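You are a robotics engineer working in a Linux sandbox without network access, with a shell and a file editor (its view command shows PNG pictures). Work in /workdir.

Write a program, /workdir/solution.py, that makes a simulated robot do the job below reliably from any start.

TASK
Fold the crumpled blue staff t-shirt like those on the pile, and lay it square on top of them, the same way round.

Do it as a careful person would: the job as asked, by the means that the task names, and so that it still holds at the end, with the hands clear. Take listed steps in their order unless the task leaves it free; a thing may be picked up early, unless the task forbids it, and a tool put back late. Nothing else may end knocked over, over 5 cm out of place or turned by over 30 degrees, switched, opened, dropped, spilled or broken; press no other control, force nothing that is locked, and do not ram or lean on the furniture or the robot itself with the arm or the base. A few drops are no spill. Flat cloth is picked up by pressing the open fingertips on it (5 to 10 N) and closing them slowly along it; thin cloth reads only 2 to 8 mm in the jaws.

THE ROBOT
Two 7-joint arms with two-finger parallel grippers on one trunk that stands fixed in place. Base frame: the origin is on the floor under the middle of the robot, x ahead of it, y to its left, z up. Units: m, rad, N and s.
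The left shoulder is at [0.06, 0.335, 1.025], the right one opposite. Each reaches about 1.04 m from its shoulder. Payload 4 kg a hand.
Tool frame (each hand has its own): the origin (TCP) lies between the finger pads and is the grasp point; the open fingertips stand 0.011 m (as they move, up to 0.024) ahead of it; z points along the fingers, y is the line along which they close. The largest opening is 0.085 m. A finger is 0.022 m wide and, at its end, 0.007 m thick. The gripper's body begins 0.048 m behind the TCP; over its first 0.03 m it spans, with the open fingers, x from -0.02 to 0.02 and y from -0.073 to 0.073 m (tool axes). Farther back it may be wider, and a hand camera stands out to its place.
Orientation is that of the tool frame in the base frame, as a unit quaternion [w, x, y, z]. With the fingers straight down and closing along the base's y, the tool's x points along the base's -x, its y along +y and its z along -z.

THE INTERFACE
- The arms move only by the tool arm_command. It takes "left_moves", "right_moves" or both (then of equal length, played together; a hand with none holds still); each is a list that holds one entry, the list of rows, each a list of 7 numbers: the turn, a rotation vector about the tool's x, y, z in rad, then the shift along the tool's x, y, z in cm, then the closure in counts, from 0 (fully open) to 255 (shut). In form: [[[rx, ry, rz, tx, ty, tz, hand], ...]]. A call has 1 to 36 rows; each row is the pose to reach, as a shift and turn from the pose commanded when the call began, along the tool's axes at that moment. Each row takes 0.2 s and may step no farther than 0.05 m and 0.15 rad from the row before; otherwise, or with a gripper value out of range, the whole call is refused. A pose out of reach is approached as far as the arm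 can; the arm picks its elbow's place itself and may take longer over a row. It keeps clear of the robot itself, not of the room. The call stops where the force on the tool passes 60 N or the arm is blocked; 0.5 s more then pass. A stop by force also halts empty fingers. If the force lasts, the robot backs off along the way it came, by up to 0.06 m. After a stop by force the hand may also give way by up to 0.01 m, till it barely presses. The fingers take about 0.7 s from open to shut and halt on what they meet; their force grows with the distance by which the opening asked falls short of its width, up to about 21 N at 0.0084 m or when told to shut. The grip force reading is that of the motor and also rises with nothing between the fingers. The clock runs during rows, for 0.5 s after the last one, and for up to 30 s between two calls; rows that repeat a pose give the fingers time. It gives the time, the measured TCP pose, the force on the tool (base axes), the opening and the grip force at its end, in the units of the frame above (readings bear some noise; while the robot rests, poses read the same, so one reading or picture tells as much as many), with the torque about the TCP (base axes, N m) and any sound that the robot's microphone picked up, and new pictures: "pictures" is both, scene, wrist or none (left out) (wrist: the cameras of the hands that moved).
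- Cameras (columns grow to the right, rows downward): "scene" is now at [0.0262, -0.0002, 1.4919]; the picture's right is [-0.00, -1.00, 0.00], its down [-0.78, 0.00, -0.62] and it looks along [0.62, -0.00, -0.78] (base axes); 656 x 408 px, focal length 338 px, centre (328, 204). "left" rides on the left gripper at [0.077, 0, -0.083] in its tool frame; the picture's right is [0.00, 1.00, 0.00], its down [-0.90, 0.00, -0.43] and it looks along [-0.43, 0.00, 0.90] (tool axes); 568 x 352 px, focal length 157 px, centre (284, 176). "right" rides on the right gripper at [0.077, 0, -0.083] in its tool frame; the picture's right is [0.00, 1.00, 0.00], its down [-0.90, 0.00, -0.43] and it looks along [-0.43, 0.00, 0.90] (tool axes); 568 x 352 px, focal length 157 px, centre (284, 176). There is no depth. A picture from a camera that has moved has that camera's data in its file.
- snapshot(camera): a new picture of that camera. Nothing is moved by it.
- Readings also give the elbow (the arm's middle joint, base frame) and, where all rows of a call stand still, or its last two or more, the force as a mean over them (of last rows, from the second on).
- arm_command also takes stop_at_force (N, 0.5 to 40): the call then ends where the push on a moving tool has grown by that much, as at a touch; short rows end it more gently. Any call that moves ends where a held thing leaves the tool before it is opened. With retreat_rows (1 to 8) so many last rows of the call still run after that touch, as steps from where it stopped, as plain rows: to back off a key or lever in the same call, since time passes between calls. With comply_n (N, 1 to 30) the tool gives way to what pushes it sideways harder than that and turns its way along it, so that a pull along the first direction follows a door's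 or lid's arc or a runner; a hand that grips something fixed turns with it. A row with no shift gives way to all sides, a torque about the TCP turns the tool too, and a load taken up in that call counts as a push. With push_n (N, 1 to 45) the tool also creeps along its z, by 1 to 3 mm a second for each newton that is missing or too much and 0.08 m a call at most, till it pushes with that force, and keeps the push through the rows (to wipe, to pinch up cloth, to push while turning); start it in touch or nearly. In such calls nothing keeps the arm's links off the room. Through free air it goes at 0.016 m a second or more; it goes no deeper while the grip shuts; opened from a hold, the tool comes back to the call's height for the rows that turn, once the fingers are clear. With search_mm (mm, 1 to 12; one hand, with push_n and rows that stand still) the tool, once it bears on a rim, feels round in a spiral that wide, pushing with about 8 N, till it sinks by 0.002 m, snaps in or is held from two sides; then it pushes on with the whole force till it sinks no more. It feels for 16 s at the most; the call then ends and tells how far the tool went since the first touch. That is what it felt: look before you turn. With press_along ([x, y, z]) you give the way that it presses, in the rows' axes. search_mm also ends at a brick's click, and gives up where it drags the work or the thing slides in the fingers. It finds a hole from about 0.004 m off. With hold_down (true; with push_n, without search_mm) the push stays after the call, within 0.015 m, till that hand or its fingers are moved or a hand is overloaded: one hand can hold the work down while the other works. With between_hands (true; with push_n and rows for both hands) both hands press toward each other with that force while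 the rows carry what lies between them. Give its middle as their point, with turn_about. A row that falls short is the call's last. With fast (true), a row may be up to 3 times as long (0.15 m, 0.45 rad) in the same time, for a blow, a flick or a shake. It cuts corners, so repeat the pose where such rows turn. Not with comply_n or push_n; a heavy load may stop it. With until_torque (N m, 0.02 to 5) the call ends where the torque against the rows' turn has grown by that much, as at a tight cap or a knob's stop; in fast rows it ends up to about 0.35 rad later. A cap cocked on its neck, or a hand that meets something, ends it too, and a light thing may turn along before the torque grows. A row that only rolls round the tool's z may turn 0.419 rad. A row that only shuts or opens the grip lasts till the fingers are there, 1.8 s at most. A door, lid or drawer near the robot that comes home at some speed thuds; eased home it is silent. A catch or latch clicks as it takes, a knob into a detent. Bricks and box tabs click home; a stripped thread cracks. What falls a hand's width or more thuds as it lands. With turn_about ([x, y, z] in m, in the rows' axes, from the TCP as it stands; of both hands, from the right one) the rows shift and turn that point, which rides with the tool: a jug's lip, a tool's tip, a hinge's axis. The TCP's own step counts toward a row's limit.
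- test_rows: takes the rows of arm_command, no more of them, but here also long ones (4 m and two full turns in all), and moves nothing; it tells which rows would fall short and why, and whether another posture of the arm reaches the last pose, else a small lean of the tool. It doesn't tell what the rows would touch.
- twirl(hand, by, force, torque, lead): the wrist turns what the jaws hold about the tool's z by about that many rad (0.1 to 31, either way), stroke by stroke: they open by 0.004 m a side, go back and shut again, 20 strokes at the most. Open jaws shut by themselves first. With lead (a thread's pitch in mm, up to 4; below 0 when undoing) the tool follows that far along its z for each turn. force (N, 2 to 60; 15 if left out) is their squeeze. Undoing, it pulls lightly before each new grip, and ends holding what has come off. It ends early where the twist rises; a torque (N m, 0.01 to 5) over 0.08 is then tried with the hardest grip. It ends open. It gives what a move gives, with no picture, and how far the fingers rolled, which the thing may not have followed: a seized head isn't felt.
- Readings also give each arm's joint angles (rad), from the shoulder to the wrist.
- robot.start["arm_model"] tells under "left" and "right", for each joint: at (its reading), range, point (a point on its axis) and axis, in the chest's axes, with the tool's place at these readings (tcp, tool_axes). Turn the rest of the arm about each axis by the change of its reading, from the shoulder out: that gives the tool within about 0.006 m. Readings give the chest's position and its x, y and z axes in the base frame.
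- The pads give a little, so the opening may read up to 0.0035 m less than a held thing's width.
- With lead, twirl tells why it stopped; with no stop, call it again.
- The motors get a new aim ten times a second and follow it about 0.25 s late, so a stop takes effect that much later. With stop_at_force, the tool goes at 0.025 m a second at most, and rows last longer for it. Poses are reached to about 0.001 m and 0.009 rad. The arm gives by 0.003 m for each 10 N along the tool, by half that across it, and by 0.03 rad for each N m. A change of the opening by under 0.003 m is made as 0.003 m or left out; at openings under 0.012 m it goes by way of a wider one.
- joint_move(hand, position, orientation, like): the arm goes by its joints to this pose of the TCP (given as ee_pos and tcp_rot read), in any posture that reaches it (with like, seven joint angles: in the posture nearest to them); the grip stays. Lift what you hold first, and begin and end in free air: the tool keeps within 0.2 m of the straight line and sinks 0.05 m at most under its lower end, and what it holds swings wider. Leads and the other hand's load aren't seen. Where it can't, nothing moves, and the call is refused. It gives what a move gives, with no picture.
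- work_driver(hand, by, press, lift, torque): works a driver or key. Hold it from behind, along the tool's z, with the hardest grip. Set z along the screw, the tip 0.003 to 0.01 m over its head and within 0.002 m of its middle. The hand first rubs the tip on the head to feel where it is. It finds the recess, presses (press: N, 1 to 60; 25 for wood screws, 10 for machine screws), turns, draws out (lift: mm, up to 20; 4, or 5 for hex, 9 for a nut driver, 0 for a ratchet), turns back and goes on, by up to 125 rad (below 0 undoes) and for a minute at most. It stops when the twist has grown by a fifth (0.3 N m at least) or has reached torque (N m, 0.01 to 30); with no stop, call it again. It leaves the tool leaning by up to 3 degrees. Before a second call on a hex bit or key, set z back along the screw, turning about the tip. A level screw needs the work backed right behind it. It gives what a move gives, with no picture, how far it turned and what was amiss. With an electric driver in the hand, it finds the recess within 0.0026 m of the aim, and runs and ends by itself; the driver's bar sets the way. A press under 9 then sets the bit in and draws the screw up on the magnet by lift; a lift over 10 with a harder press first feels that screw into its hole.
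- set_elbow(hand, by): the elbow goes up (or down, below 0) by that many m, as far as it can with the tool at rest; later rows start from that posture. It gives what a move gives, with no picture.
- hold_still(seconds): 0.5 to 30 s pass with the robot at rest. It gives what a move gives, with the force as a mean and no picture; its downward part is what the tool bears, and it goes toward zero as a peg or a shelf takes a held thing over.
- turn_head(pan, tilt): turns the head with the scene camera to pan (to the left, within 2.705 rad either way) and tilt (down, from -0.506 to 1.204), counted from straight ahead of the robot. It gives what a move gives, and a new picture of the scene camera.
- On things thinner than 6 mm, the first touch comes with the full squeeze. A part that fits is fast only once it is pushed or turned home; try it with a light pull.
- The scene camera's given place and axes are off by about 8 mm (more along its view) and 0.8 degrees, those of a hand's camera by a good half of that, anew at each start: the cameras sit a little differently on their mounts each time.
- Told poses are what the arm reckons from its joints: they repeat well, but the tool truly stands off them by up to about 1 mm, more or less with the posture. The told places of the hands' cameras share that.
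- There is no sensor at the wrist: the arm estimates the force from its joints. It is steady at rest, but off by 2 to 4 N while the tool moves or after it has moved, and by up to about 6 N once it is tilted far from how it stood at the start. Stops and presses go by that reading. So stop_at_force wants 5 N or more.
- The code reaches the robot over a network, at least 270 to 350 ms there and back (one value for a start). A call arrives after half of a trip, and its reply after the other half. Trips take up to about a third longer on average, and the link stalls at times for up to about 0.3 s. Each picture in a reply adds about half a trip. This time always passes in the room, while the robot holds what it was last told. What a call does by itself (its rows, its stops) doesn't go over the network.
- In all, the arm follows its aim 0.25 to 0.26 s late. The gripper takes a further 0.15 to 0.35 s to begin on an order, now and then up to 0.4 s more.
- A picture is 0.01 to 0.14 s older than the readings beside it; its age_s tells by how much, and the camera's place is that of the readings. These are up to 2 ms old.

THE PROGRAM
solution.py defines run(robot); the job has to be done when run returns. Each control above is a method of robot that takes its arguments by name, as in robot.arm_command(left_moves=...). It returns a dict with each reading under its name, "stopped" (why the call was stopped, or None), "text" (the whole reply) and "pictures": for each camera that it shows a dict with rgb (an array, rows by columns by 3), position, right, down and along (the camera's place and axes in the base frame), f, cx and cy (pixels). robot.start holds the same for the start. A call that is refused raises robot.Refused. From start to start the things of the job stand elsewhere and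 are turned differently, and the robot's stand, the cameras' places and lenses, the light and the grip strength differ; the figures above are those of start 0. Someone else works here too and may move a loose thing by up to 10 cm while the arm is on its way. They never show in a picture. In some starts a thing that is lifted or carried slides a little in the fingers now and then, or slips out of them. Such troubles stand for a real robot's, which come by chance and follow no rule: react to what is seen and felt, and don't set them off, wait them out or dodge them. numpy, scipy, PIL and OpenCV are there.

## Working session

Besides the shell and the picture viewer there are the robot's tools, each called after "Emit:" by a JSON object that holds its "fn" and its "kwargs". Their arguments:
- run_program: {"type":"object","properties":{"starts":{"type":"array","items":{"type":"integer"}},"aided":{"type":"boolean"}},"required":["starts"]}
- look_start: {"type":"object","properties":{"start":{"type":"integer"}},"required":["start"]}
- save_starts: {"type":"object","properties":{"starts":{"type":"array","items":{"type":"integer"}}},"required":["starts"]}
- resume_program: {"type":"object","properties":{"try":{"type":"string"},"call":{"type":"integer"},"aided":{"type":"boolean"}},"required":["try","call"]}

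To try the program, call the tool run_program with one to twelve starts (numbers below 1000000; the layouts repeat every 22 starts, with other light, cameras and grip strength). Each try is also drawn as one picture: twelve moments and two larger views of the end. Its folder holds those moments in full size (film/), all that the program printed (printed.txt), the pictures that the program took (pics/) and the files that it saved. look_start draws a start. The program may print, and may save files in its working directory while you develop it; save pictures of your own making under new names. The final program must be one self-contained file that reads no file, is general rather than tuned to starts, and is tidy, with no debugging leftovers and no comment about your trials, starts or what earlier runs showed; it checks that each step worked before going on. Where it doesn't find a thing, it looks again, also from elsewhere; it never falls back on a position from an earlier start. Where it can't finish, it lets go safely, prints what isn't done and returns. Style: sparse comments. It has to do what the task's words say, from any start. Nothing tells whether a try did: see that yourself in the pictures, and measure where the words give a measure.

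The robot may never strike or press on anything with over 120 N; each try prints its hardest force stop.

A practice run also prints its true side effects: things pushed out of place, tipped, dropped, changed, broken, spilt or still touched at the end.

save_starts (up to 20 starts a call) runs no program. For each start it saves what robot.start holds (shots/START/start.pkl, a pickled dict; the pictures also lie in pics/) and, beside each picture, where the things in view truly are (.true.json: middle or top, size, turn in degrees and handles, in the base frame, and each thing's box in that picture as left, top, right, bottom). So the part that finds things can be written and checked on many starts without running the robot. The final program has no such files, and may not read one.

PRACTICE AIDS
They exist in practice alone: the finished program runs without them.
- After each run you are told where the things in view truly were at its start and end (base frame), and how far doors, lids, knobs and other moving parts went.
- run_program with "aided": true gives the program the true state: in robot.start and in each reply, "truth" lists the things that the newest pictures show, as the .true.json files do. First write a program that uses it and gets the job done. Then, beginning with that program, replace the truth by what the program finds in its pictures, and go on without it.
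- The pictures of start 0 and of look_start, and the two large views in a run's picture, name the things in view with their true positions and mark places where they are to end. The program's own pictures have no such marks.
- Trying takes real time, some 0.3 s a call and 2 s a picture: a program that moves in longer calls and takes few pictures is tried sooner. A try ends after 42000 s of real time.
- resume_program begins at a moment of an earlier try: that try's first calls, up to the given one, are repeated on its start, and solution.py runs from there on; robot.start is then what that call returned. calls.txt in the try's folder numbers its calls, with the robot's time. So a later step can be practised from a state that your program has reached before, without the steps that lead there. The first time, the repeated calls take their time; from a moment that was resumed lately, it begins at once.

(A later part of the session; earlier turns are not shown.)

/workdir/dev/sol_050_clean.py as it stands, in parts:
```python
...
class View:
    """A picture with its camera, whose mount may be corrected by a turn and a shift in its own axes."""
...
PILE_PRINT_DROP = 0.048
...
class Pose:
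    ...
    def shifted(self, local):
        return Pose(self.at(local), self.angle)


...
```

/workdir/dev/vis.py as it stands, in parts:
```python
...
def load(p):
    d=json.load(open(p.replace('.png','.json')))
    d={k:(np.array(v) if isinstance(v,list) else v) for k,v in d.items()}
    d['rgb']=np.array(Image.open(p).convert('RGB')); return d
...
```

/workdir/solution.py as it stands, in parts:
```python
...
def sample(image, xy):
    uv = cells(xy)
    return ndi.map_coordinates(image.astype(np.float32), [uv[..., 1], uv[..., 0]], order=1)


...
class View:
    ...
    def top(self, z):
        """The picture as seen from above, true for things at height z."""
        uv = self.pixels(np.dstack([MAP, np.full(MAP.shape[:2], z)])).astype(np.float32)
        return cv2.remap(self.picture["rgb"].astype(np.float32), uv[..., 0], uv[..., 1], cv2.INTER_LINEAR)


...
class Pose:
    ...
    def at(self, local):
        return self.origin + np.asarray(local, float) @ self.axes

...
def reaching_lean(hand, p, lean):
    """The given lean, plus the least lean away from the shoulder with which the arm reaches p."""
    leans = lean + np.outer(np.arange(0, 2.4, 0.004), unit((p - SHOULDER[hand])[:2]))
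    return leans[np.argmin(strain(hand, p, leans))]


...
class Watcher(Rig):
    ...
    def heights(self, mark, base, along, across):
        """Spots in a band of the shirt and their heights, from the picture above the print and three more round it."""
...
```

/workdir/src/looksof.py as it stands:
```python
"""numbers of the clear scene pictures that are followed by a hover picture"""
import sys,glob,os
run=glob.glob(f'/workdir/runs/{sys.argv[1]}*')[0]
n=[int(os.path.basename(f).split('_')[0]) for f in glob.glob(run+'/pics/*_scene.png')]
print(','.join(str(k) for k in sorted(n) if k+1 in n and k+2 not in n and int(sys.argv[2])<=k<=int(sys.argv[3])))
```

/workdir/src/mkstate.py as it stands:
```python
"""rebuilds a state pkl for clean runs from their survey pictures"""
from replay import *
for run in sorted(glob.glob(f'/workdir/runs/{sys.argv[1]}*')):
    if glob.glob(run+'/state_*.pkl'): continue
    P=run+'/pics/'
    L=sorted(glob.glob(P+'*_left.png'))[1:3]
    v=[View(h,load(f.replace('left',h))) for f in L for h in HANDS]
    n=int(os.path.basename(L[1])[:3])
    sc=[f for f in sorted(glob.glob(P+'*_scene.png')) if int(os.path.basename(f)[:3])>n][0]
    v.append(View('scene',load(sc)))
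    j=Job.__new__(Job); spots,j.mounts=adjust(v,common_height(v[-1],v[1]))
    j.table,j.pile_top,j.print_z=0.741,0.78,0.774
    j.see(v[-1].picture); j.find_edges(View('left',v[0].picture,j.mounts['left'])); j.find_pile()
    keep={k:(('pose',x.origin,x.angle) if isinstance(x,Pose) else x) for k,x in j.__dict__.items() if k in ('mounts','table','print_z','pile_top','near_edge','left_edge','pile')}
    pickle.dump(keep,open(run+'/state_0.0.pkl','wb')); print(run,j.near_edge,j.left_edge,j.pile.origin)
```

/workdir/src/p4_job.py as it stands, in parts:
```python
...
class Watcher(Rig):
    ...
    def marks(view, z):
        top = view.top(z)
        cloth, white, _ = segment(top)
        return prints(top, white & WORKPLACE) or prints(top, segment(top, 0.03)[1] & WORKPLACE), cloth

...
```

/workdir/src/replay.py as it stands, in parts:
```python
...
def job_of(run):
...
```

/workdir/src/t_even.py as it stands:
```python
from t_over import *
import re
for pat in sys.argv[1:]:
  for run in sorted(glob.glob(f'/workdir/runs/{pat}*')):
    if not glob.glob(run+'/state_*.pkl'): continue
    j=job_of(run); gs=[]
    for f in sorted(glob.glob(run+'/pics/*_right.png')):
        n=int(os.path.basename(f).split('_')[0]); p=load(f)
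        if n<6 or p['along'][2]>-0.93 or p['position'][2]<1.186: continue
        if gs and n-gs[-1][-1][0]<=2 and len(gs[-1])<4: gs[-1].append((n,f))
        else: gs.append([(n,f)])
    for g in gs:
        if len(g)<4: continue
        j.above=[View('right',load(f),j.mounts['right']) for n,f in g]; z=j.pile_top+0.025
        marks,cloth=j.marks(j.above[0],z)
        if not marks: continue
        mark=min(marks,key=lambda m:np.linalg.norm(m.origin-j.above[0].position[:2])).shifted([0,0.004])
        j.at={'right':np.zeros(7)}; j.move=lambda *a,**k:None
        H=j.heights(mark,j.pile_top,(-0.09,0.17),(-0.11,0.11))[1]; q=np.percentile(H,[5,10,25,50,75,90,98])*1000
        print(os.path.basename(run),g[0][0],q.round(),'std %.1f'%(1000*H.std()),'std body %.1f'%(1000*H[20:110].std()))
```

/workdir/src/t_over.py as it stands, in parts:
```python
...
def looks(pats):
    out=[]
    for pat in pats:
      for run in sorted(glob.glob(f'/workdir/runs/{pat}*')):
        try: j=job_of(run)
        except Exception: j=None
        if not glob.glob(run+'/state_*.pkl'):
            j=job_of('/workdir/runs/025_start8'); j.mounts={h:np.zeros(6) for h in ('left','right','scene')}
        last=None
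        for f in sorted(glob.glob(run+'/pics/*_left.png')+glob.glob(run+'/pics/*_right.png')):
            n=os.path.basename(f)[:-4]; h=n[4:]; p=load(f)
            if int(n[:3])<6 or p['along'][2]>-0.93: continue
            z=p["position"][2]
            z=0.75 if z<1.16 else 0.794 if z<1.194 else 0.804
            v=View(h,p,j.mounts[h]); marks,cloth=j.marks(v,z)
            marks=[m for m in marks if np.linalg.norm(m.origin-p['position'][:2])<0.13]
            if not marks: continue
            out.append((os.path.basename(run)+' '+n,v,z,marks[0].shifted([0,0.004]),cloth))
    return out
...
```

View /workdir/pics/t.png

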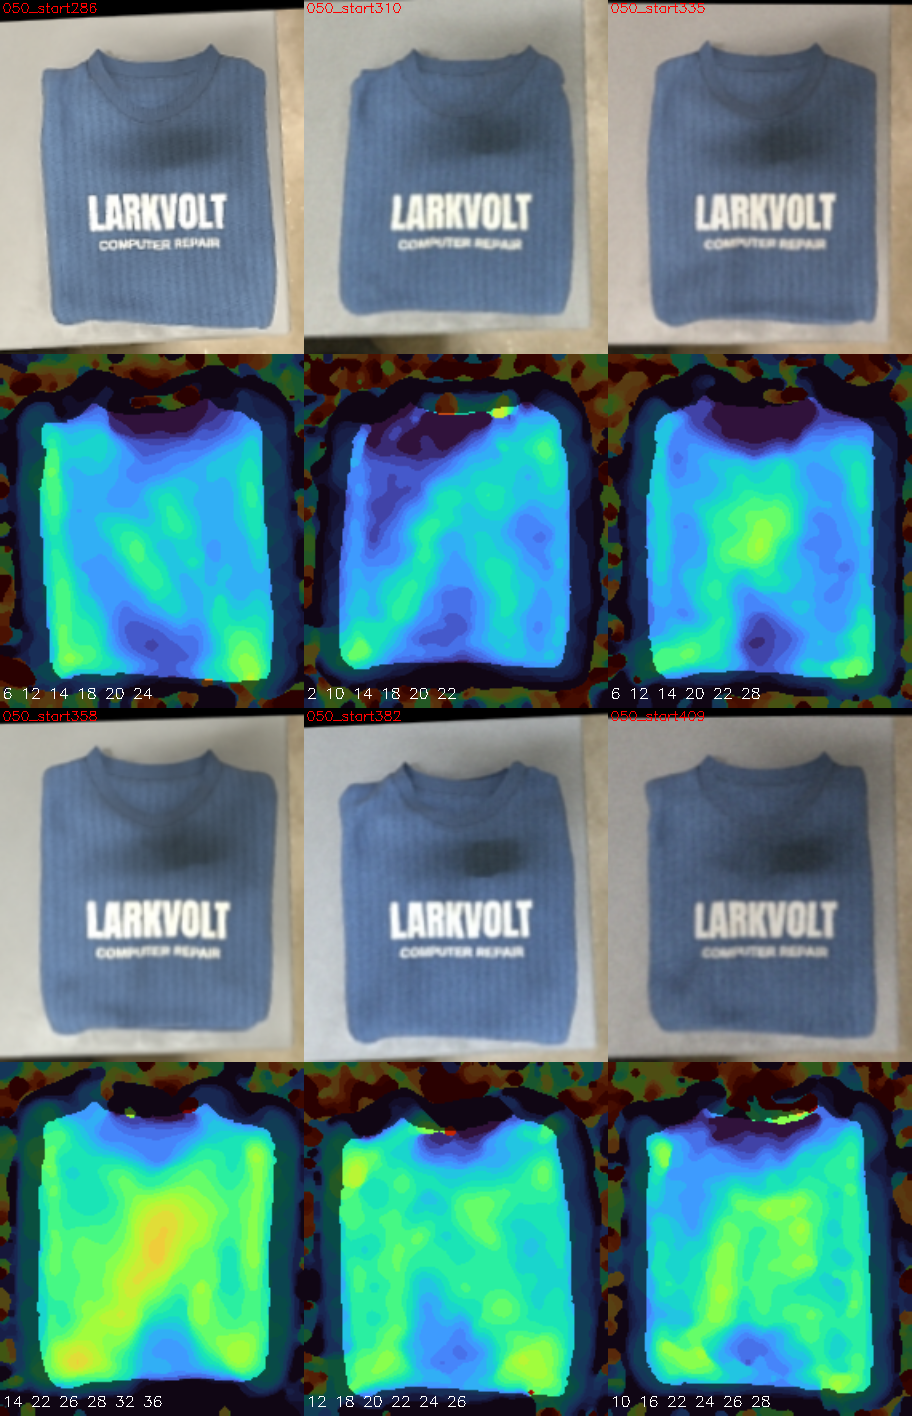

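Emit:
{"fn": "run_program", "kwargs": {"starts": [432,457,480,503]}}

```text
start 432: the program ran to its end; ended at 2344 s after 640 calls; force stops 0; side effects: none; picture: runs/051_start432/film.png
truly, at the start (base frame, m): blue staff t-shirt middle [0.703, 0.121, 0.761], its own corners (two of the hem, then the upper outer ends) [[0.623, 0.015, 0.742], [0.629, -0.018, 0.742], [0.577, 0.217, 0.742], [0.653, 0.344, 0.747]], the middle of its top edge [0.787, 0.288, 0.745], 27% lying open
truly, at the end (base frame, m): blue staff t-shirt middle [0.846, 0.132, 0.745], its own corners (two of the hem, then the upper outer ends) [[1.057, 0.487, 0.755], [0.669, 0.488, 0.742], [0.496, -0.031, 0.753], [1.103, -0.032, 0.75]], the middle of its top edge [0.845, -0.174, 0.744], 88% lying open
Attempt 1 failed: the shirt has wrinkles, 0.036 m high
Attempt 2 failed: the shirt has wrinkles, 0.030 m high
Attempt 3 failed: the shirt would not lie flat
Attempt 4 failed: the shirt has wrinkles, 0.032 m high
Attempt 5 failed: the shirt has wrinkles, 0.030 m high
Attempt 6 failed: the shirt would not lie flat
Not done: the shirt does not lie neatly folded on the pile.

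start 457: the program ran to its end; ended at 1200 s after 341 calls; force stops 0; side effects: staff pile was pushed out of place; picture: runs/051_start457/film.png
truly, at the start (base frame, m): blue staff t-shirt middle [0.684, 0.048, 0.761], its own corners (two of the hem, then the upper outer ends) [[0.618, -0.066, 0.742], [0.627, -0.099, 0.742], [0.548, 0.128, 0.742], [0.608, 0.264, 0.747]], the middle of its top edge [0.748, 0.224, 0.745], 27% lying open; folded blue t-shirt middle [0.71, -0.504, 0.769], turned -89.0 degrees; folded blue t-shirt middle [0.716, -0.512, 0.749], turned -91.0 degrees
truly, at the end (base frame, m): blue staff t-shirt middle [0.692, 0.152, 0.741], its own corners (two of the hem, then the upper outer ends) [[0.463, 0.294, 0.734], [0.874, 0.232, 0.741], [1.0, 0.239, 0.743], [0.472, 0.184, 0.613]], the middle of its top edge [0.692, 0.327, 0.742], 46% lying open
Attempt 1 failed: the lower layer slipped from the fingers
Attempt 2 failed: the pile would not slide back
Attempt 3 failed: the pile would not slide back
Attempt 4 failed: the pile would not slide
Attempt 5 failed: the pile would not slide
Attempt 6 failed: the pile would not slide
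Not done: the shirt does not lie neatly folded on the pile.

start 480: the program ran to its end; ended at 371 s after 102 calls; force stops 0; side effects: none; picture: runs/051_start480/film.png
truly, at the start (base frame, m): blue staff t-shirt middle [0.651, 0.027, 0.761], its own corners (two of the hem, then the upper outer ends) [[0.576, -0.082, 0.742], [0.583, -0.115, 0.742], [0.521, 0.117, 0.742], [0.591, 0.248, 0.747]], the middle of its top edge [0.728, 0.197, 0.745], 27% lying open
truly, at the end (base frame, m): blue staff t-shirt middle [0.69, -0.56, 0.79], its own corners (two of the hem, then the upper outer ends) [[0.825, -0.512, 0.781], [0.824, -0.612, 0.781], [0.744, -0.518, 0.78], [0.746, -0.597, 0.786]], the middle of its top edge [0.874, -0.574, 0.781], 31% lying open; folded blue t-shirt middle [0.709, -0.55, 0.769], turned -92.0 degrees; folded blue t-shirt middle [0.715, -0.558, 0.749], turned -94.0 degrees
Done: the shirt lies folded on the pile.

start 503: the program ran to its end; ended at 394 s after 105 calls; force stops 0; side effects: none; picture: runs/051_start503/film.png
truly, at the start (base frame, m): blue staff t-shirt middle [0.678, 0.062, 0.761], its own corners (two of the hem, then the upper outer ends) [[0.611, -0.052, 0.742], [0.62, -0.084, 0.742], [0.542, 0.143, 0.742], [0.602, 0.278, 0.747]], the middle of its top edge [0.743, 0.237, 0.745], 27% lying open; folded blue t-shirt middle [0.71, -0.504, 0.769], turned -89.0 degrees; folded blue t-shirt middle [0.716, -0.512, 0.749], turned -91.0 degrees
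truly, at the end (base frame, m): blue staff t-shirt middle [0.698, -0.497, 0.789], its own corners (two of the hem, then the upper outer ends) [[0.859, -0.431, 0.781], [0.816, -0.517, 0.781], [0.735, -0.451, 0.78], [0.755, -0.537, 0.788]], the middle of its top edge [0.888, -0.505, 0.781], 30% lying open
Done: the shirt lies folded on the pile.
```

```bash
cd /workdir/src; python3 mkstate.py 051; cat sheet.py; ls ../runs/051_start457/pics/*_scene.png | sed 's/.*\///;s/_scene.png//' | tr '\n' ' '
```

```text
/workdir/runs/051_start432 0.47750000000000004 0.6174999999999999 [ 0.717 -0.409]
/workdir/runs/051_start457 0.48500000000000004 0.5025 [ 0.708 -0.504]
/workdir/runs/051_start480 0.48250000000000004 0.4525000000000001 [ 0.708 -0.552]
/workdir/runs/051_start503 0.48250000000000004 0.5025 [ 0.706 -0.503]
"""sheet.py run cols pic pic ... : crops of pictures"""
import sys,glob
from PIL import Image,ImageDraw
run=glob.glob(f'/workdir/runs/{sys.argv[1]}*')[0]; c=int(sys.argv[2]); ims=[]
for n in sys.argv[3:]:
    f=glob.glob(f'{run}/pics/{int(n):03d}_*.png')[0]; im=Image.open(f).convert('RGB')
    im=im.crop((100,0,520,290)) if 'scene' in f else im.crop((124,0,444,221)).resize((420,290),Image.LANCZOS)
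    ImageDraw.Draw(im).text((3,3),n,fill=(255,255,0)); ims.append(im)
W=Image.new('RGB',(420*c,290*-(-len(ims)//c)))
for i,im in enumerate(ims): W.paste(im,(420*(i%c),290*(i//c)))
W.save('/workdir/pics/t.png')
000 004 008 012 013 023 024 034 035 044 047 048 053 059 068 069 086 087 091 092 096 097 101 103 104 112 113 117 118 122 123 127 128 132 134 135 149 150 158 159 166 167 175 177 178 185 187 188 195 197 198 205 207 208 215 216 223 226 227 231 232 236 237 241 243 245 246 257 258 265 266 273 275 276 283 285 286 290 291 295 296 300 302 304 305 312 313 320 321 328 330 333 334 344 345 349 351 352 356 357 361 363 
```

View /workdir/runs/051_start457/film.png

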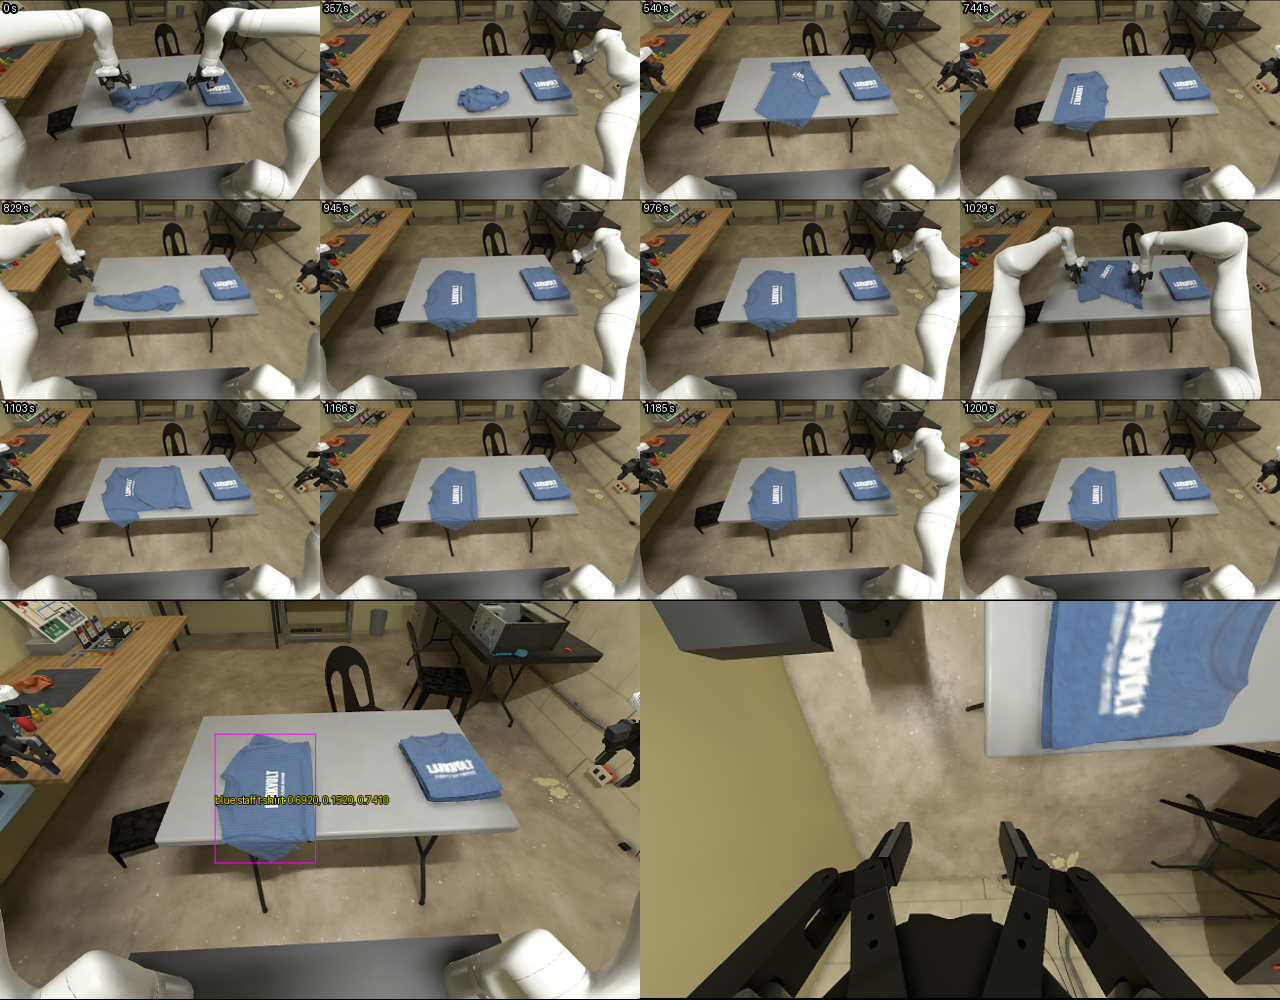

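```bash
cd /workdir/src; stat -c '%y %n' ../runs/051_start*/film.png; cat > t_piles.py <<'E'
from replay import *
run='/workdir/runs/'+sys.argv[1]; j=job_of(run); last=None
for s in sorted(glob.glob(run+'/pics/*_scene.png')):
    v=View('scene',load(s),j.mounts['scene']); ms,_=j.marks(v,j.print_z)
    ms=[m.shifted([PILE_PRINT_DROP,0]) for m in ms if m.origin[1]<-0.05 and abs(m.angle)<0.7]
    if ms and (last is None or np.linalg.norm(ms[0].origin-last)>0.004): print(os.path.basename(s),ms[0].origin,round(np.degrees(ms[0].angle),1)); last=ms[0].origin
E
python3 t_piles.py 051_start457; python3 sheet.py 051_start457 4 44 47 48 53 59 68 69 86 87 91 92 96 97 101 227 231
```

```text
1970-01-01 00:00:00.000000000 +0000 ../runs/051_start432/film.png
1970-01-01 00:00:00.000000000 +0000 ../runs/051_start457/film.png
1970-01-01 00:00:00.000000000 +0000 ../runs/051_start480/film.png
1970-01-01 00:00:00.000000000 +0000 ../runs/051_start503/film.png
000_scene.png [ 0.708 -0.513] 4.5
004_scene.png [ 0.709 -0.504] 1.5
024_scene.png [ 0.711 -0.508] -0.6
034_scene.png [ 0.708 -0.504] 1.5
053_scene.png [ 0.702 -0.183] 0.1
059_scene.png [ 0.707 -0.186] -0.7
068_scene.png [ 0.702 -0.183] 0.1
086_scene.png [ 0.771 -0.568] 9.6
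091_scene.png [ 0.774 -0.538] 7.0
096_scene.png [ 0.776 -0.534] 6.9
132_scene.png [ 0.776 -0.527] 6.1
```

View /workdir/pics/t.png

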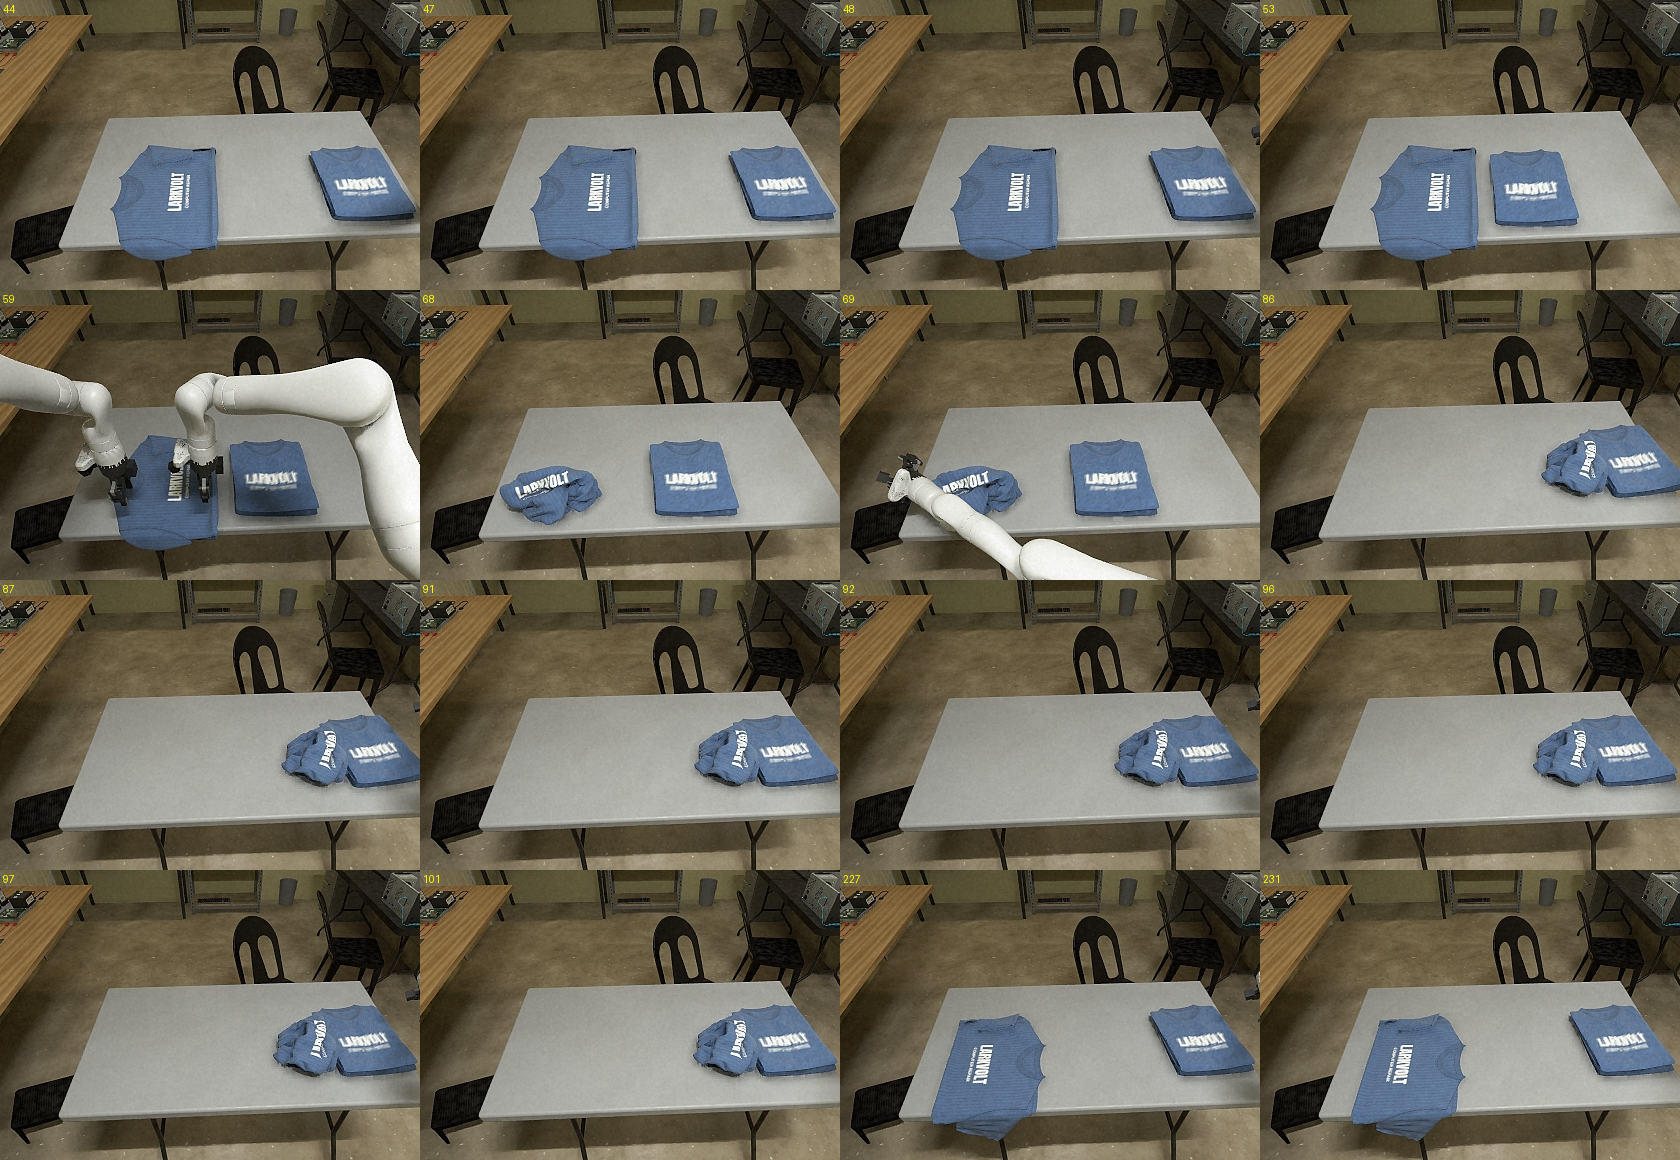

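```bash
cd /workdir/src; cat > t_gate.py <<'E'
"""heights at the two checks on the table, and of the bare table beside the shirt"""
from t_over import *
ims=[]
for pat in sys.argv[1:]:
  for run in sorted(glob.glob(f'/workdir/runs/{pat}*')):
    j=job_of(run); gs=[]
    for f in sorted(glob.glob(run+'/pics/*_left.png')):
        n=int(os.path.basename(f).split('_')[0]); p=load(f)
        if n<8 or p['along'][2]>-0.93 or p['position'][2]>1.165: continue
        if gs and n-gs[-1][-1][0]<=2: gs[-1].append((n,f))
        else: gs.append([(n,f)])
    for g in gs:
        if len(g)<4: continue
        j.above=[View('left',load(f),j.mounts['left']) for n,f in g[-4:]]; z=j.table+0.01
        marks,cloth=j.marks(j.above[0],z)
        if not marks: continue
        mark=min(marks,key=lambda m:np.linalg.norm(m.origin-j.above[0].position[:2])).shifted([0,0.004])
        j.at={'left':np.zeros(7)}; j.move=lambda *a,**k:None; S=mark.angle>0.7
        H=j.heights(mark,j.table,(-0.09,0.17),(0,0.15) if S else (-0.15,-0.04))[1]
        print(os.path.basename(run),g[0][0],'S' if S else 'A',round(np.degrees(mark.angle)),(np.percentile(H,[5,25,50,75,98])*1000).round())
        if os.environ.get('PIC'):
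            G=mark.at(np.stack(np.meshgrid(np.arange(0.28,-0.19,-0.002),np.arange(0.39,-0.39,-0.002),indexing='ij'),-1)); top=j.above[0].top(z)
            im=np.dstack([sample(top[...,c],G) for c in range(3)]); im=np.ascontiguousarray((255*(im*0.68/np.median(im[60:180,140:240,2]))**1.5).clip(0,255).astype(np.uint8))
            cv2.putText(im,f'{os.path.basename(run)} {g[0][0]}',(2,12),0,0.45,(255,0,0),1); ims.append(im)
if ims:
    while len(ims)%3: ims.append(ims[0]*0)
    Image.fromarray(np.vstack([np.hstack(ims[i:i+3]) for i in range(0,len(ims),3)])).save('/workdir/pics/t.png')
E
(PIC=1 python3 t_gate.py 051_start432 > /tmp/a.txt) & (python3 t_even.py 051 > /tmp/b.txt) & (python3 t_gate.py 050 > /tmp/c.txt) & (python3 t_gate.py 048 049 > /tmp/d.txt) & wait; cat /tmp/a.txt /tmp/b.txt /tmp/c.txt /tmp/d.txt; awk '$2>725 && $2<775' ../runs/051_start457/calls.txt; awk '$2>135 && $2<175' ../runs/051_start457/calls.txt; cd ..; python3 -c "
import solution as S, numpy as np
for p in ((0.71,-0.70),(0.71,-0.75),(0.71,-0.6),(0.71,-0.34),(0.79,-0.72)): print(p,S.reaching_lean('right',np.r_[p,0.74],np.array([0,0.05])))
for p in ((0.71,0.0),(0.71,-0.36),(0.79,0.0)): print(p,S.reaching_lean('right',np.r_[p,0.74],np.array([0,-0.3])))
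"
```

```text
051_start432 74 S 92 [24. 26. 26. 26. 36.]
051_start432 206 S 90 [26. 26. 26. 28. 30.]
051_start432 425 S 92 [24. 26. 26. 26. 32.]
051_start432 493 S 91 [24. 26. 26. 26. 30.]
051_start480 97 [ 8. 12. 14. 18. 20. 24. 26.] std 4.6 std body 3.7
051_start480 108 [10. 12. 14. 18. 22. 24. 26.] std 4.7 std body 4.0
051_start503 100 [ 8. 10. 14. 16. 22. 26. 28.] std 5.6 std body 4.7
051_start503 114 [ 8. 10. 14. 16. 18. 20. 24.] std 4.2 std body 3.0
050_start286 54 S 95 [ 8.  8.  8.  8. 12.]
050_start286 67 A 3 [ 8.  8. 10. 10. 16.]
050_start310 98 S 88 [12. 14. 14. 16. 24.]
050_start310 110 A 3 [10. 12. 12. 14. 20.]
050_start335 53 S 88 [2. 4. 4. 4. 6.]
050_start335 69 A 2 [ 2.  2.  4.  6. 12.]
050_start335 285 A -92 [0. 2. 2. 4. 6.]
050_start358 117 A -93 [12. 14. 14. 16. 18.]
050_start382 92 S 93 [14. 14. 16. 16. 20.]
050_start382 104 A 0 [12. 14. 14. 14. 20.]
050_start409 60 S 91 [10. 10. 12. 12. 14.]
050_start409 74 A 4 [ 8. 10. 10. 10. 14.]
048_start121 54 S 89 [4. 6. 6. 6. 8.]
048_start121 68 A 0 [ 6.  6.  6. 10. 16.]
048_start144 73 S 89 [4. 6. 6. 6. 8.]
048_start144 85 A 3 [ 6.  8.  8. 10. 14.]
048_start73 55 S 92 [10. 10. 12. 12. 20.]
048_start73 69 A 1 [12. 12. 14. 14. 20.]
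048_start97 58 S 91 [ 6.  8.  8.  8. 10.]
048_start97 72 A 0 [ 4.  6.  6.  8. 12.]
049_start169 55 S 91 [ 6.  6.  8. 10. 18.]
049_start169 70 A 1 [ 6.  8.  8. 12. 18.]
049_start192 90 S 90 [ 8. 10. 10. 10. 12.]
049_start192 102 A 2 [ 8. 10. 10. 12. 18.]
049_start208 85 S 90 [ 8.  8.  8. 10. 12.]
049_start208 97 A 2 [ 8.  8. 10. 12. 18.]
049_start224 55 S 88 [4. 6. 6. 8. 8.]
049_start224 69 A 3 [ 8.  8. 10. 18. 22.]
049_start245 54 S 87 [ 8.  8. 14. 22. 30.]
049_start245 261 S 94 [ 8.  8.  8. 10. 14.]
049_start245 272 A 0 [ 6.  8.  8.  8. 16.]
049_start262 56 S 92 [4. 6. 6. 6. 8.]
049_start262 70 A 8 [ 6.  8.  8. 10. 18.]
204 728.8 s joint_move
205 729.1 s snapshot
206 732.9 s arm_command
207 734.7 s arm_command
208 736.1 s arm_command
209 739.8 s arm_command
210 744.2 s arm_command
211 748.0 s arm_command
212 750.6 s arm_command
213 752.0 s arm_command
214 755.6 s arm_command
215 760.0 s arm_command
216 764.0 s arm_command
217 766.0 s arm_command
218 768.2 s arm_command
219 771.8 s arm_command
35 136.5 s joint_move
36 136.8 s snapshot
37 140.7 s arm_command
38 142.6 s arm_command
39 144.1 s arm_command
40 150.1 s arm_command
41 154.5 s arm_command
42 158.1 s arm_command
43 160.7 s arm_command
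44 162.6 s arm_command
45 164.6 s arm_command
46 169.8 s arm_command
47 173.1 s arm_command
(0.71, -0.7) [ 0.10811976 -0.0107134 ]
(0.71, -0.75) [ 0.17194337 -0.05977923]
(0.71, -0.6) [0.   0.05]
(0.71, -0.34) [0.   0.05]
(0.79, -0.72) [ 0.3290428  -0.12353627]
(0.71, 0.0) [ 0.18488916 -0.20471097]
(0.71, -0.36) [ 0.  -0.3]
(0.79, 0.0) [ 0.38536013 -0.12315665]
```

View /workdir/pics/t.png

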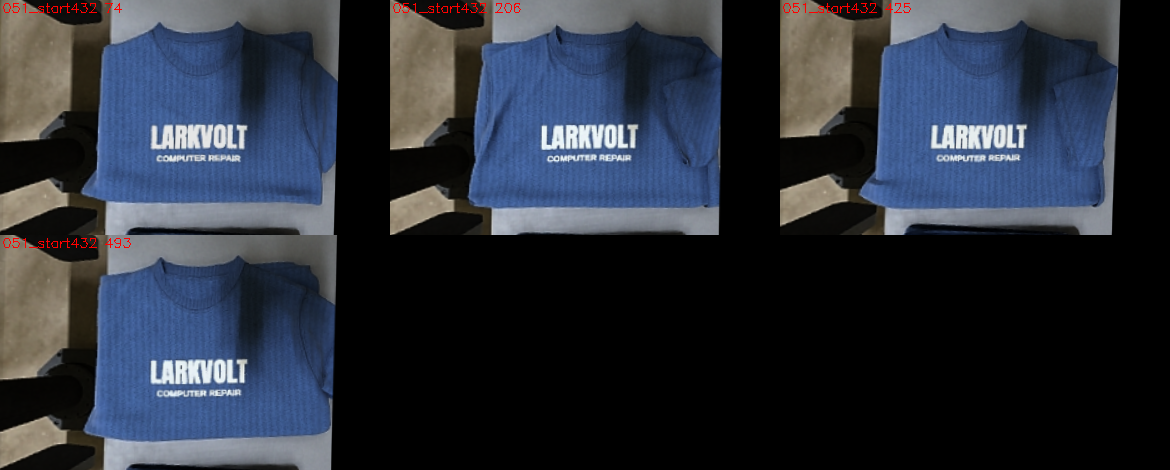

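```bash
cd /workdir/src; cat p1_view.py; python3 - <<'E'
from replay import *
for r in ('051_start432','050_start382','050_start358','050_start310','048_start73','050_start409','050_start286','049_start192','048_start121','049_start262','050_start335'):
    run='/workdir/runs/'+r; j=job_of(run); p=load(sorted(glob.glob(run+'/pics/*_left.png'))[1]); q=load(sorted(glob.glob(run+'/pics/*_right.png'))[1])
    print(r,round(p['f'],1),round(q['f'],1),j.mounts['left'],j.mounts['right'],j.mounts['scene'])
E
cat ../runs/051_start432/pics/002_left*.json | head -c 600; python3 looksof.py 051_start432 80 999
```

```text
# ---------------------------------------------------------------- pictures

CELL = 0.0025
ORIGIN = np.array([0.2, -1.0])
MAP = ORIGIN + CELL * np.moveaxis(np.mgrid[:480, :760], 0, -1)
WORKPLACE = (abs(MAP[..., 0] - 0.78) < 0.42) & (abs(MAP[..., 1] + 0.08) < 0.75)


def cells(xy):
    """Places on the table as (column, row) of the top views."""
    return ((np.asarray(xy, float) - ORIGIN) / CELL)[..., ::-1]


def places(uv):
    return ORIGIN + CELL * np.asarray(uv, float)[..., ::-1]


def sample(image, xy):
    uv = cells(xy)
    return ndi.map_coordinates(image.astype(np.float32), [uv[..., 1], uv[..., 0]], order=1)


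def disk(radius):
    n = 2 * int(round(radius / CELL)) + 1
    return cv2.getStructuringElement(cv2.MORPH_ELLIPSE, (n, n))


def grown(mask, radius):
    return (cv2.dilate if radius > 0 else cv2.erode)(mask.astype(np.uint8), disk(abs(radius))) > 0


def filled(polygon):
    mask = np.zeros(MAP.shape[:2], np.uint8)
    cv2.fillPoly(mask, [np.round(16 * cells(polygon)).astype(np.int32)], 1, shift=4)
    return mask > 0


def largest(mask):
    labels = ndi.label(mask)[0]
    return labels == 1 + np.argmax(np.bincount(labels.ravel(), minlength=2)[1:])


def area(mask):
    return mask.sum() * CELL ** 2


def nearest_in(mask, xy):
    return MAP[mask][np.argmin(np.linalg.norm(MAP[mask] - xy, axis=1))]


def outline(mask):
    contours, _ = cv2.findContours(mask.astype(np.uint8), cv2.RETR_EXTERNAL, cv2.CHAIN_APPROX_NONE)
    return ndi.gaussian_filter1d(places(max(contours, key=len)[:, 0]), 1.0, axis=0, mode="wrap")


class View:
    """A picture with its camera, whose mount may be corrected by a turn and a shift in its own axes."""

    def __init__(self, name, picture, mount=np.zeros(6)):
        self.name, self.picture = name, picture
        axes = np.array([picture[k] for k in ("right", "down", "along")], float).T
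        self.position = picture["position"] + axes @ mount[3:]
        self.axes = axes @ rotvec(mount[:3])
        self.centre = np.array([picture["cx"], picture["cy"]]) - 0.5

    def pixels(self, points):
        d = (points - self.position) @ self.axes
        return self.centre + self.picture["f"] * d[..., :2] / np.maximum(d[..., 2:], 1e-3)

    def rays(self, pixels):
        return np.c_[(pixels - self.centre) / self.picture["f"], np.ones(len(pixels))] @ self.axes.T

    def top(self, z):
        """The picture as seen from above, true for things at height z."""
        uv = self.pixels(np.dstack([MAP, np.full(MAP.shape[:2], z)])).astype(np.float32)
        return cv2.remap(self.picture["rgb"].astype(np.float32), uv[..., 0], uv[..., 1], cv2.INTER_LINEAR)


def blueness(top):
    smooth = cv2.GaussianBlur(top, (0, 0), 0.8)
    return (smooth[..., 2] - smooth[..., 0]) / (smooth[..., 2] + smooth[..., 0] + 20)


def bluest(blue):
    """The parts of a top view that are surely cloth."""
    return grown(grown(blue > max(np.percentile(blue[WORKPLACE], 97) - 0.08, 0.08), -0.015), 0.015) & WORKPLACE


def segment(top, bridge=0.0):
    """Masks of the blue cloth, of the print within it and of the bare table; bridge closes gaps in the cloth's edge."""
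    blue, light = blueness(top), top.mean(2)
    sure = bluest(blue)
    ring = grown(sure, 0.05) & ~grown(sure, 0.015) & (light > 30)
    if not ring.any():
        return ring, ring, ring
    ring &= light >= np.median(light[ring])
    grey = np.median(blue[ring])
    share = (blue - grey) / (np.median(blue[sure]) - grey)
    cloth = grown(grown(share > 0.42, -0.003), 0.003)
    whole = ndi.binary_fill_holes(grown(grown(cloth, bridge), -bridge))
    white = grown(whole, -0.006) & (share < 0.6) & (light > 1.4 * np.median(light[sure]))
    return whole, white, (abs(share) < 0.25) & (light > 0.55 * np.median(light[ring])) & ~whole


def common_height(a, b):
    """The height at which the cloth in two views coincides best."""
    def overlap(z):
        tops = a.top(z), b.top(z)
        one, other = (bluest(blueness(t)) for t in tops)
        return (one & other).sum() / (((one | other) & (tops[0][..., 2] > 0) & (tops[1][..., 2] > 0)).sum() + 1)
    return max(np.arange(0.6, 0.93, 0.015), key=overlap)


def tracks(views, z):
    """Spots on the cloth that several views show: rows of spot, view, pixel column and pixel row."""
    tops = [v.top(z) for v in views]
    greys = [np.log(t[..., 0] + 30) for t in tops]
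    half, slack, found, spots = 11, 16, [], []
    for top, grey in zip(tops, greys):
        near = (grown(segment(top)[0], 0.005) & grown(top[..., 2] > 0, -0.04)).astype(np.uint8)
        corners = cv2.goodFeaturesToTrack(cv2.GaussianBlur(grey, (0, 0), 1.2), 30, 0.03, 9, mask=near, blockSize=7)
        for u, v in [] if corners is None else corners[:, 0].astype(int):
            if min(u, v, grey.shape[1] - 1 - u, grey.shape[0] - 1 - v) < half + slack:
                continue
            patch, seen, r = grey[v - half:v + half + 1, u - half:u + half + 1], [], half + slack
            for k, other in enumerate(greys):
                score = cv2.matchTemplate(other[v - r:v + r + 1, u - r:u + r + 1], patch, cv2.TM_CCOEFF_NORMED)
                j, i = np.unravel_index(np.argmax(score), score.shape)
                if score[j, i] > 0.8 and 0 < min(i, j) and max(i, j) < 2 * slack:
                    a, b, c = np.c_[score[j, i - 1:i + 2], score[j - 1:j + 2, i]]
                    peak = np.array([u + i, v + j]) - slack + 0.5 * (a - c) / (a - 2 * b + c - 1e-9)
                    seen.append([len(spots), k, *views[k].pixels(np.r_[places(peak), z])])
            if len(seen) >= 3:
                found += seen
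                spots.append((u, v))
    return np.array(found).reshape(-1, 4)


def adjust(views, z):
    """The tracked spots in space, and the mount corrections that make the views agree."""
    found, names = tracks(views, z), sorted({v.name for v in views})
    if len(found) < 30:
        return None
    spot, which = found[:, :2].astype(int).T
    spread = np.array([[0.008] * 3 + [0.008] * 3 if n == "scene" else [0.0045] * 3 + [0.004] * 3 for n in names])
    weight = np.ones(len(found))

    def misses(x):
        mounts = dict(zip(names, x.reshape(-1, 6) * spread))
        start, way = np.zeros((2, len(found), 3))
        for k, v in enumerate(views):
            v = View(v.name, v.picture, mounts[v.name])
            start[which == k], way[which == k] = v.position, v.rays(found[which == k, 2:])
        across = np.eye(3) - way[:, :, None] * way[:, None] / (way ** 2).sum(1)[:, None, None]
        A, b = np.zeros((spot.max() + 1, 3, 3)), np.zeros((spot.max() + 1, 3, 1))
        np.add.at(A, spot, weight[:, None, None] * across)
        np.add.at(b, spot, weight[:, None, None] * across @ start[..., None])
        points = np.linalg.solve(A, b)[..., 0]
        return (across @ (points[spot] - start)[..., None])[..., 0] / 0.002, points, mounts

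    x = np.zeros(spread.size)
    for scale in (4, 2, 1, 0.6, 0.4, 0.4):
        x = least_squares(lambda x: np.r_[(misses(x)[0] * np.sqrt(weight)[:, None]).ravel(), x], x).x
        weight = 1 / (1 + (misses(x)[0] ** 2).sum(1) / scale ** 2)
    return misses(x)[1:]


def relief(views, spots, levels):
    """For a grid of places, the levels at which the knit looks most alike in several views."""
    def blur(image, width):
        return cv2.GaussianBlur(image, (0, 0), width)
    greys, scores = [np.log(v.picture["rgb"].astype(np.float32).sum(2) + 30) for v in views], []
    for z in levels:
        knits = []
        for v, grey in zip(views, greys):
            uv = v.pixels(np.dstack([spots, np.full(spots.shape[:2], z)])).astype(np.float32)
            top = cv2.remap(grey, uv[..., 0], uv[..., 1], cv2.INTER_CUBIC)
            knit = np.tanh((blur(top, 0.6) - blur(top, 2)) / 0.03)
            knits.append((knit, np.sqrt(blur(knit ** 2, 3.5) + 1e-9)))
        scores.append(sum(blur(a * b, 3.5) / (p * q) for (a, p), (b, q) in itertools.combinations(knits, 2)))
    return ndi.median_filter(levels[np.argmax(scores, axis=0)], 7)
051_start432 157.4 157.4 [-0.001 -0.002  0.006  0.005  0.002 -0.001] [-0.003 -0.002  0.002  0.001  0.006  0.007] [ 0.01  -0.009  0.011 -0.001 -0.013  0.004]
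050_start382 157.4 157.4 [ 0.    -0.002  0.001 -0.005  0.001 -0.001] [ 0.001 -0.001  0.003 -0.001 -0.001 -0.001] [-0.005 -0.004 -0.004 -0.003  0.     0.007]
050_start358 157.4 157.4 [-0.001 -0.006  0.011  0.001  0.001  0.002] [-0.001  0.    -0.001 -0.001  0.002 -0.   ] [-0.005 -0.011  0.01  -0.006  0.002 -0.003]
050_start310 157.4 157.4 [ 0.003 -0.004  0.004  0.003 -0.005 -0.004] [ 0.003 -0.006  0.001  0.002 -0.006  0.001] [ 0.004  0.006 -0.002  0.004 -0.006 -0.009]
048_start73 157.4 157.4 [-0.001 -0.008 -0.006 -0.     0.    -0.002] [-0.002  0.    -0.    -0.002  0.003  0.002] [-0.007 -0.003 -0.002  0.003  0.002  0.002]
050_start409 157.4 157.4 [ 0.002  0.003  0.002  0.005 -0.002  0.002] [-0.    -0.004  0.001  0.001  0.    -0.004] [-0.01  -0.005 -0.008 -0.005  0.006 -0.002]
050_start286 157.4 157.4 [ 0.001 -0.001 -0.005  0.003  0.001  0.   ] [-0.002  0.002  0.009  0.002 -0.001  0.002] [-0.001 -0.004  0.006 -0.004 -0.002 -0.008]
049_start192 157.4 157.4 [-0.002 -0.005 -0.001 -0.002  0.004  0.007] [-0.001 -0.006 -0.001  0.002  0.005 -0.002] [-0.001 -0.007 -0.005 -0.003 -0.006  0.001]
048_start121 157.4 157.4 [ 0.001 -0.003  0.004 -0.    -0.003 -0.001] [ 0.004 -0.005  0.002  0.001  0.    -0.001] [ 0.003 -0.002 -0.002 -0.003 -0.005  0.006]
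049_start262 157.4 157.4 [ 0.003  0.003  0.003  0.001 -0.005  0.   ] [-0.001 -0.    -0.001 -0.     0.    -0.001] [-0.007 -0.01   0.013 -0.001  0.001 -0.011]
050_start335 157.4 157.4 [-0.001  0.003  0.012  0.007 -0.002  0.005] [ 0.002 -0.    -0.001 -0.002 -0.002 -0.005] [-0.014 -0.009  0.004 -0.004  0.014 -0.021]
80,89,94,113,132,141,152,160,168,179,189,200,211,225,230,245,257,267,277,285,293,301,311,328,341,358,367,375,388,398,408,419,430,438,443,458,466,476,487,498,506,511,526,535,547,557,567,575,585,595,603,620,637,645,653cat: '../runs/051_start432/pics/002_left*.json': No such file or directory
```

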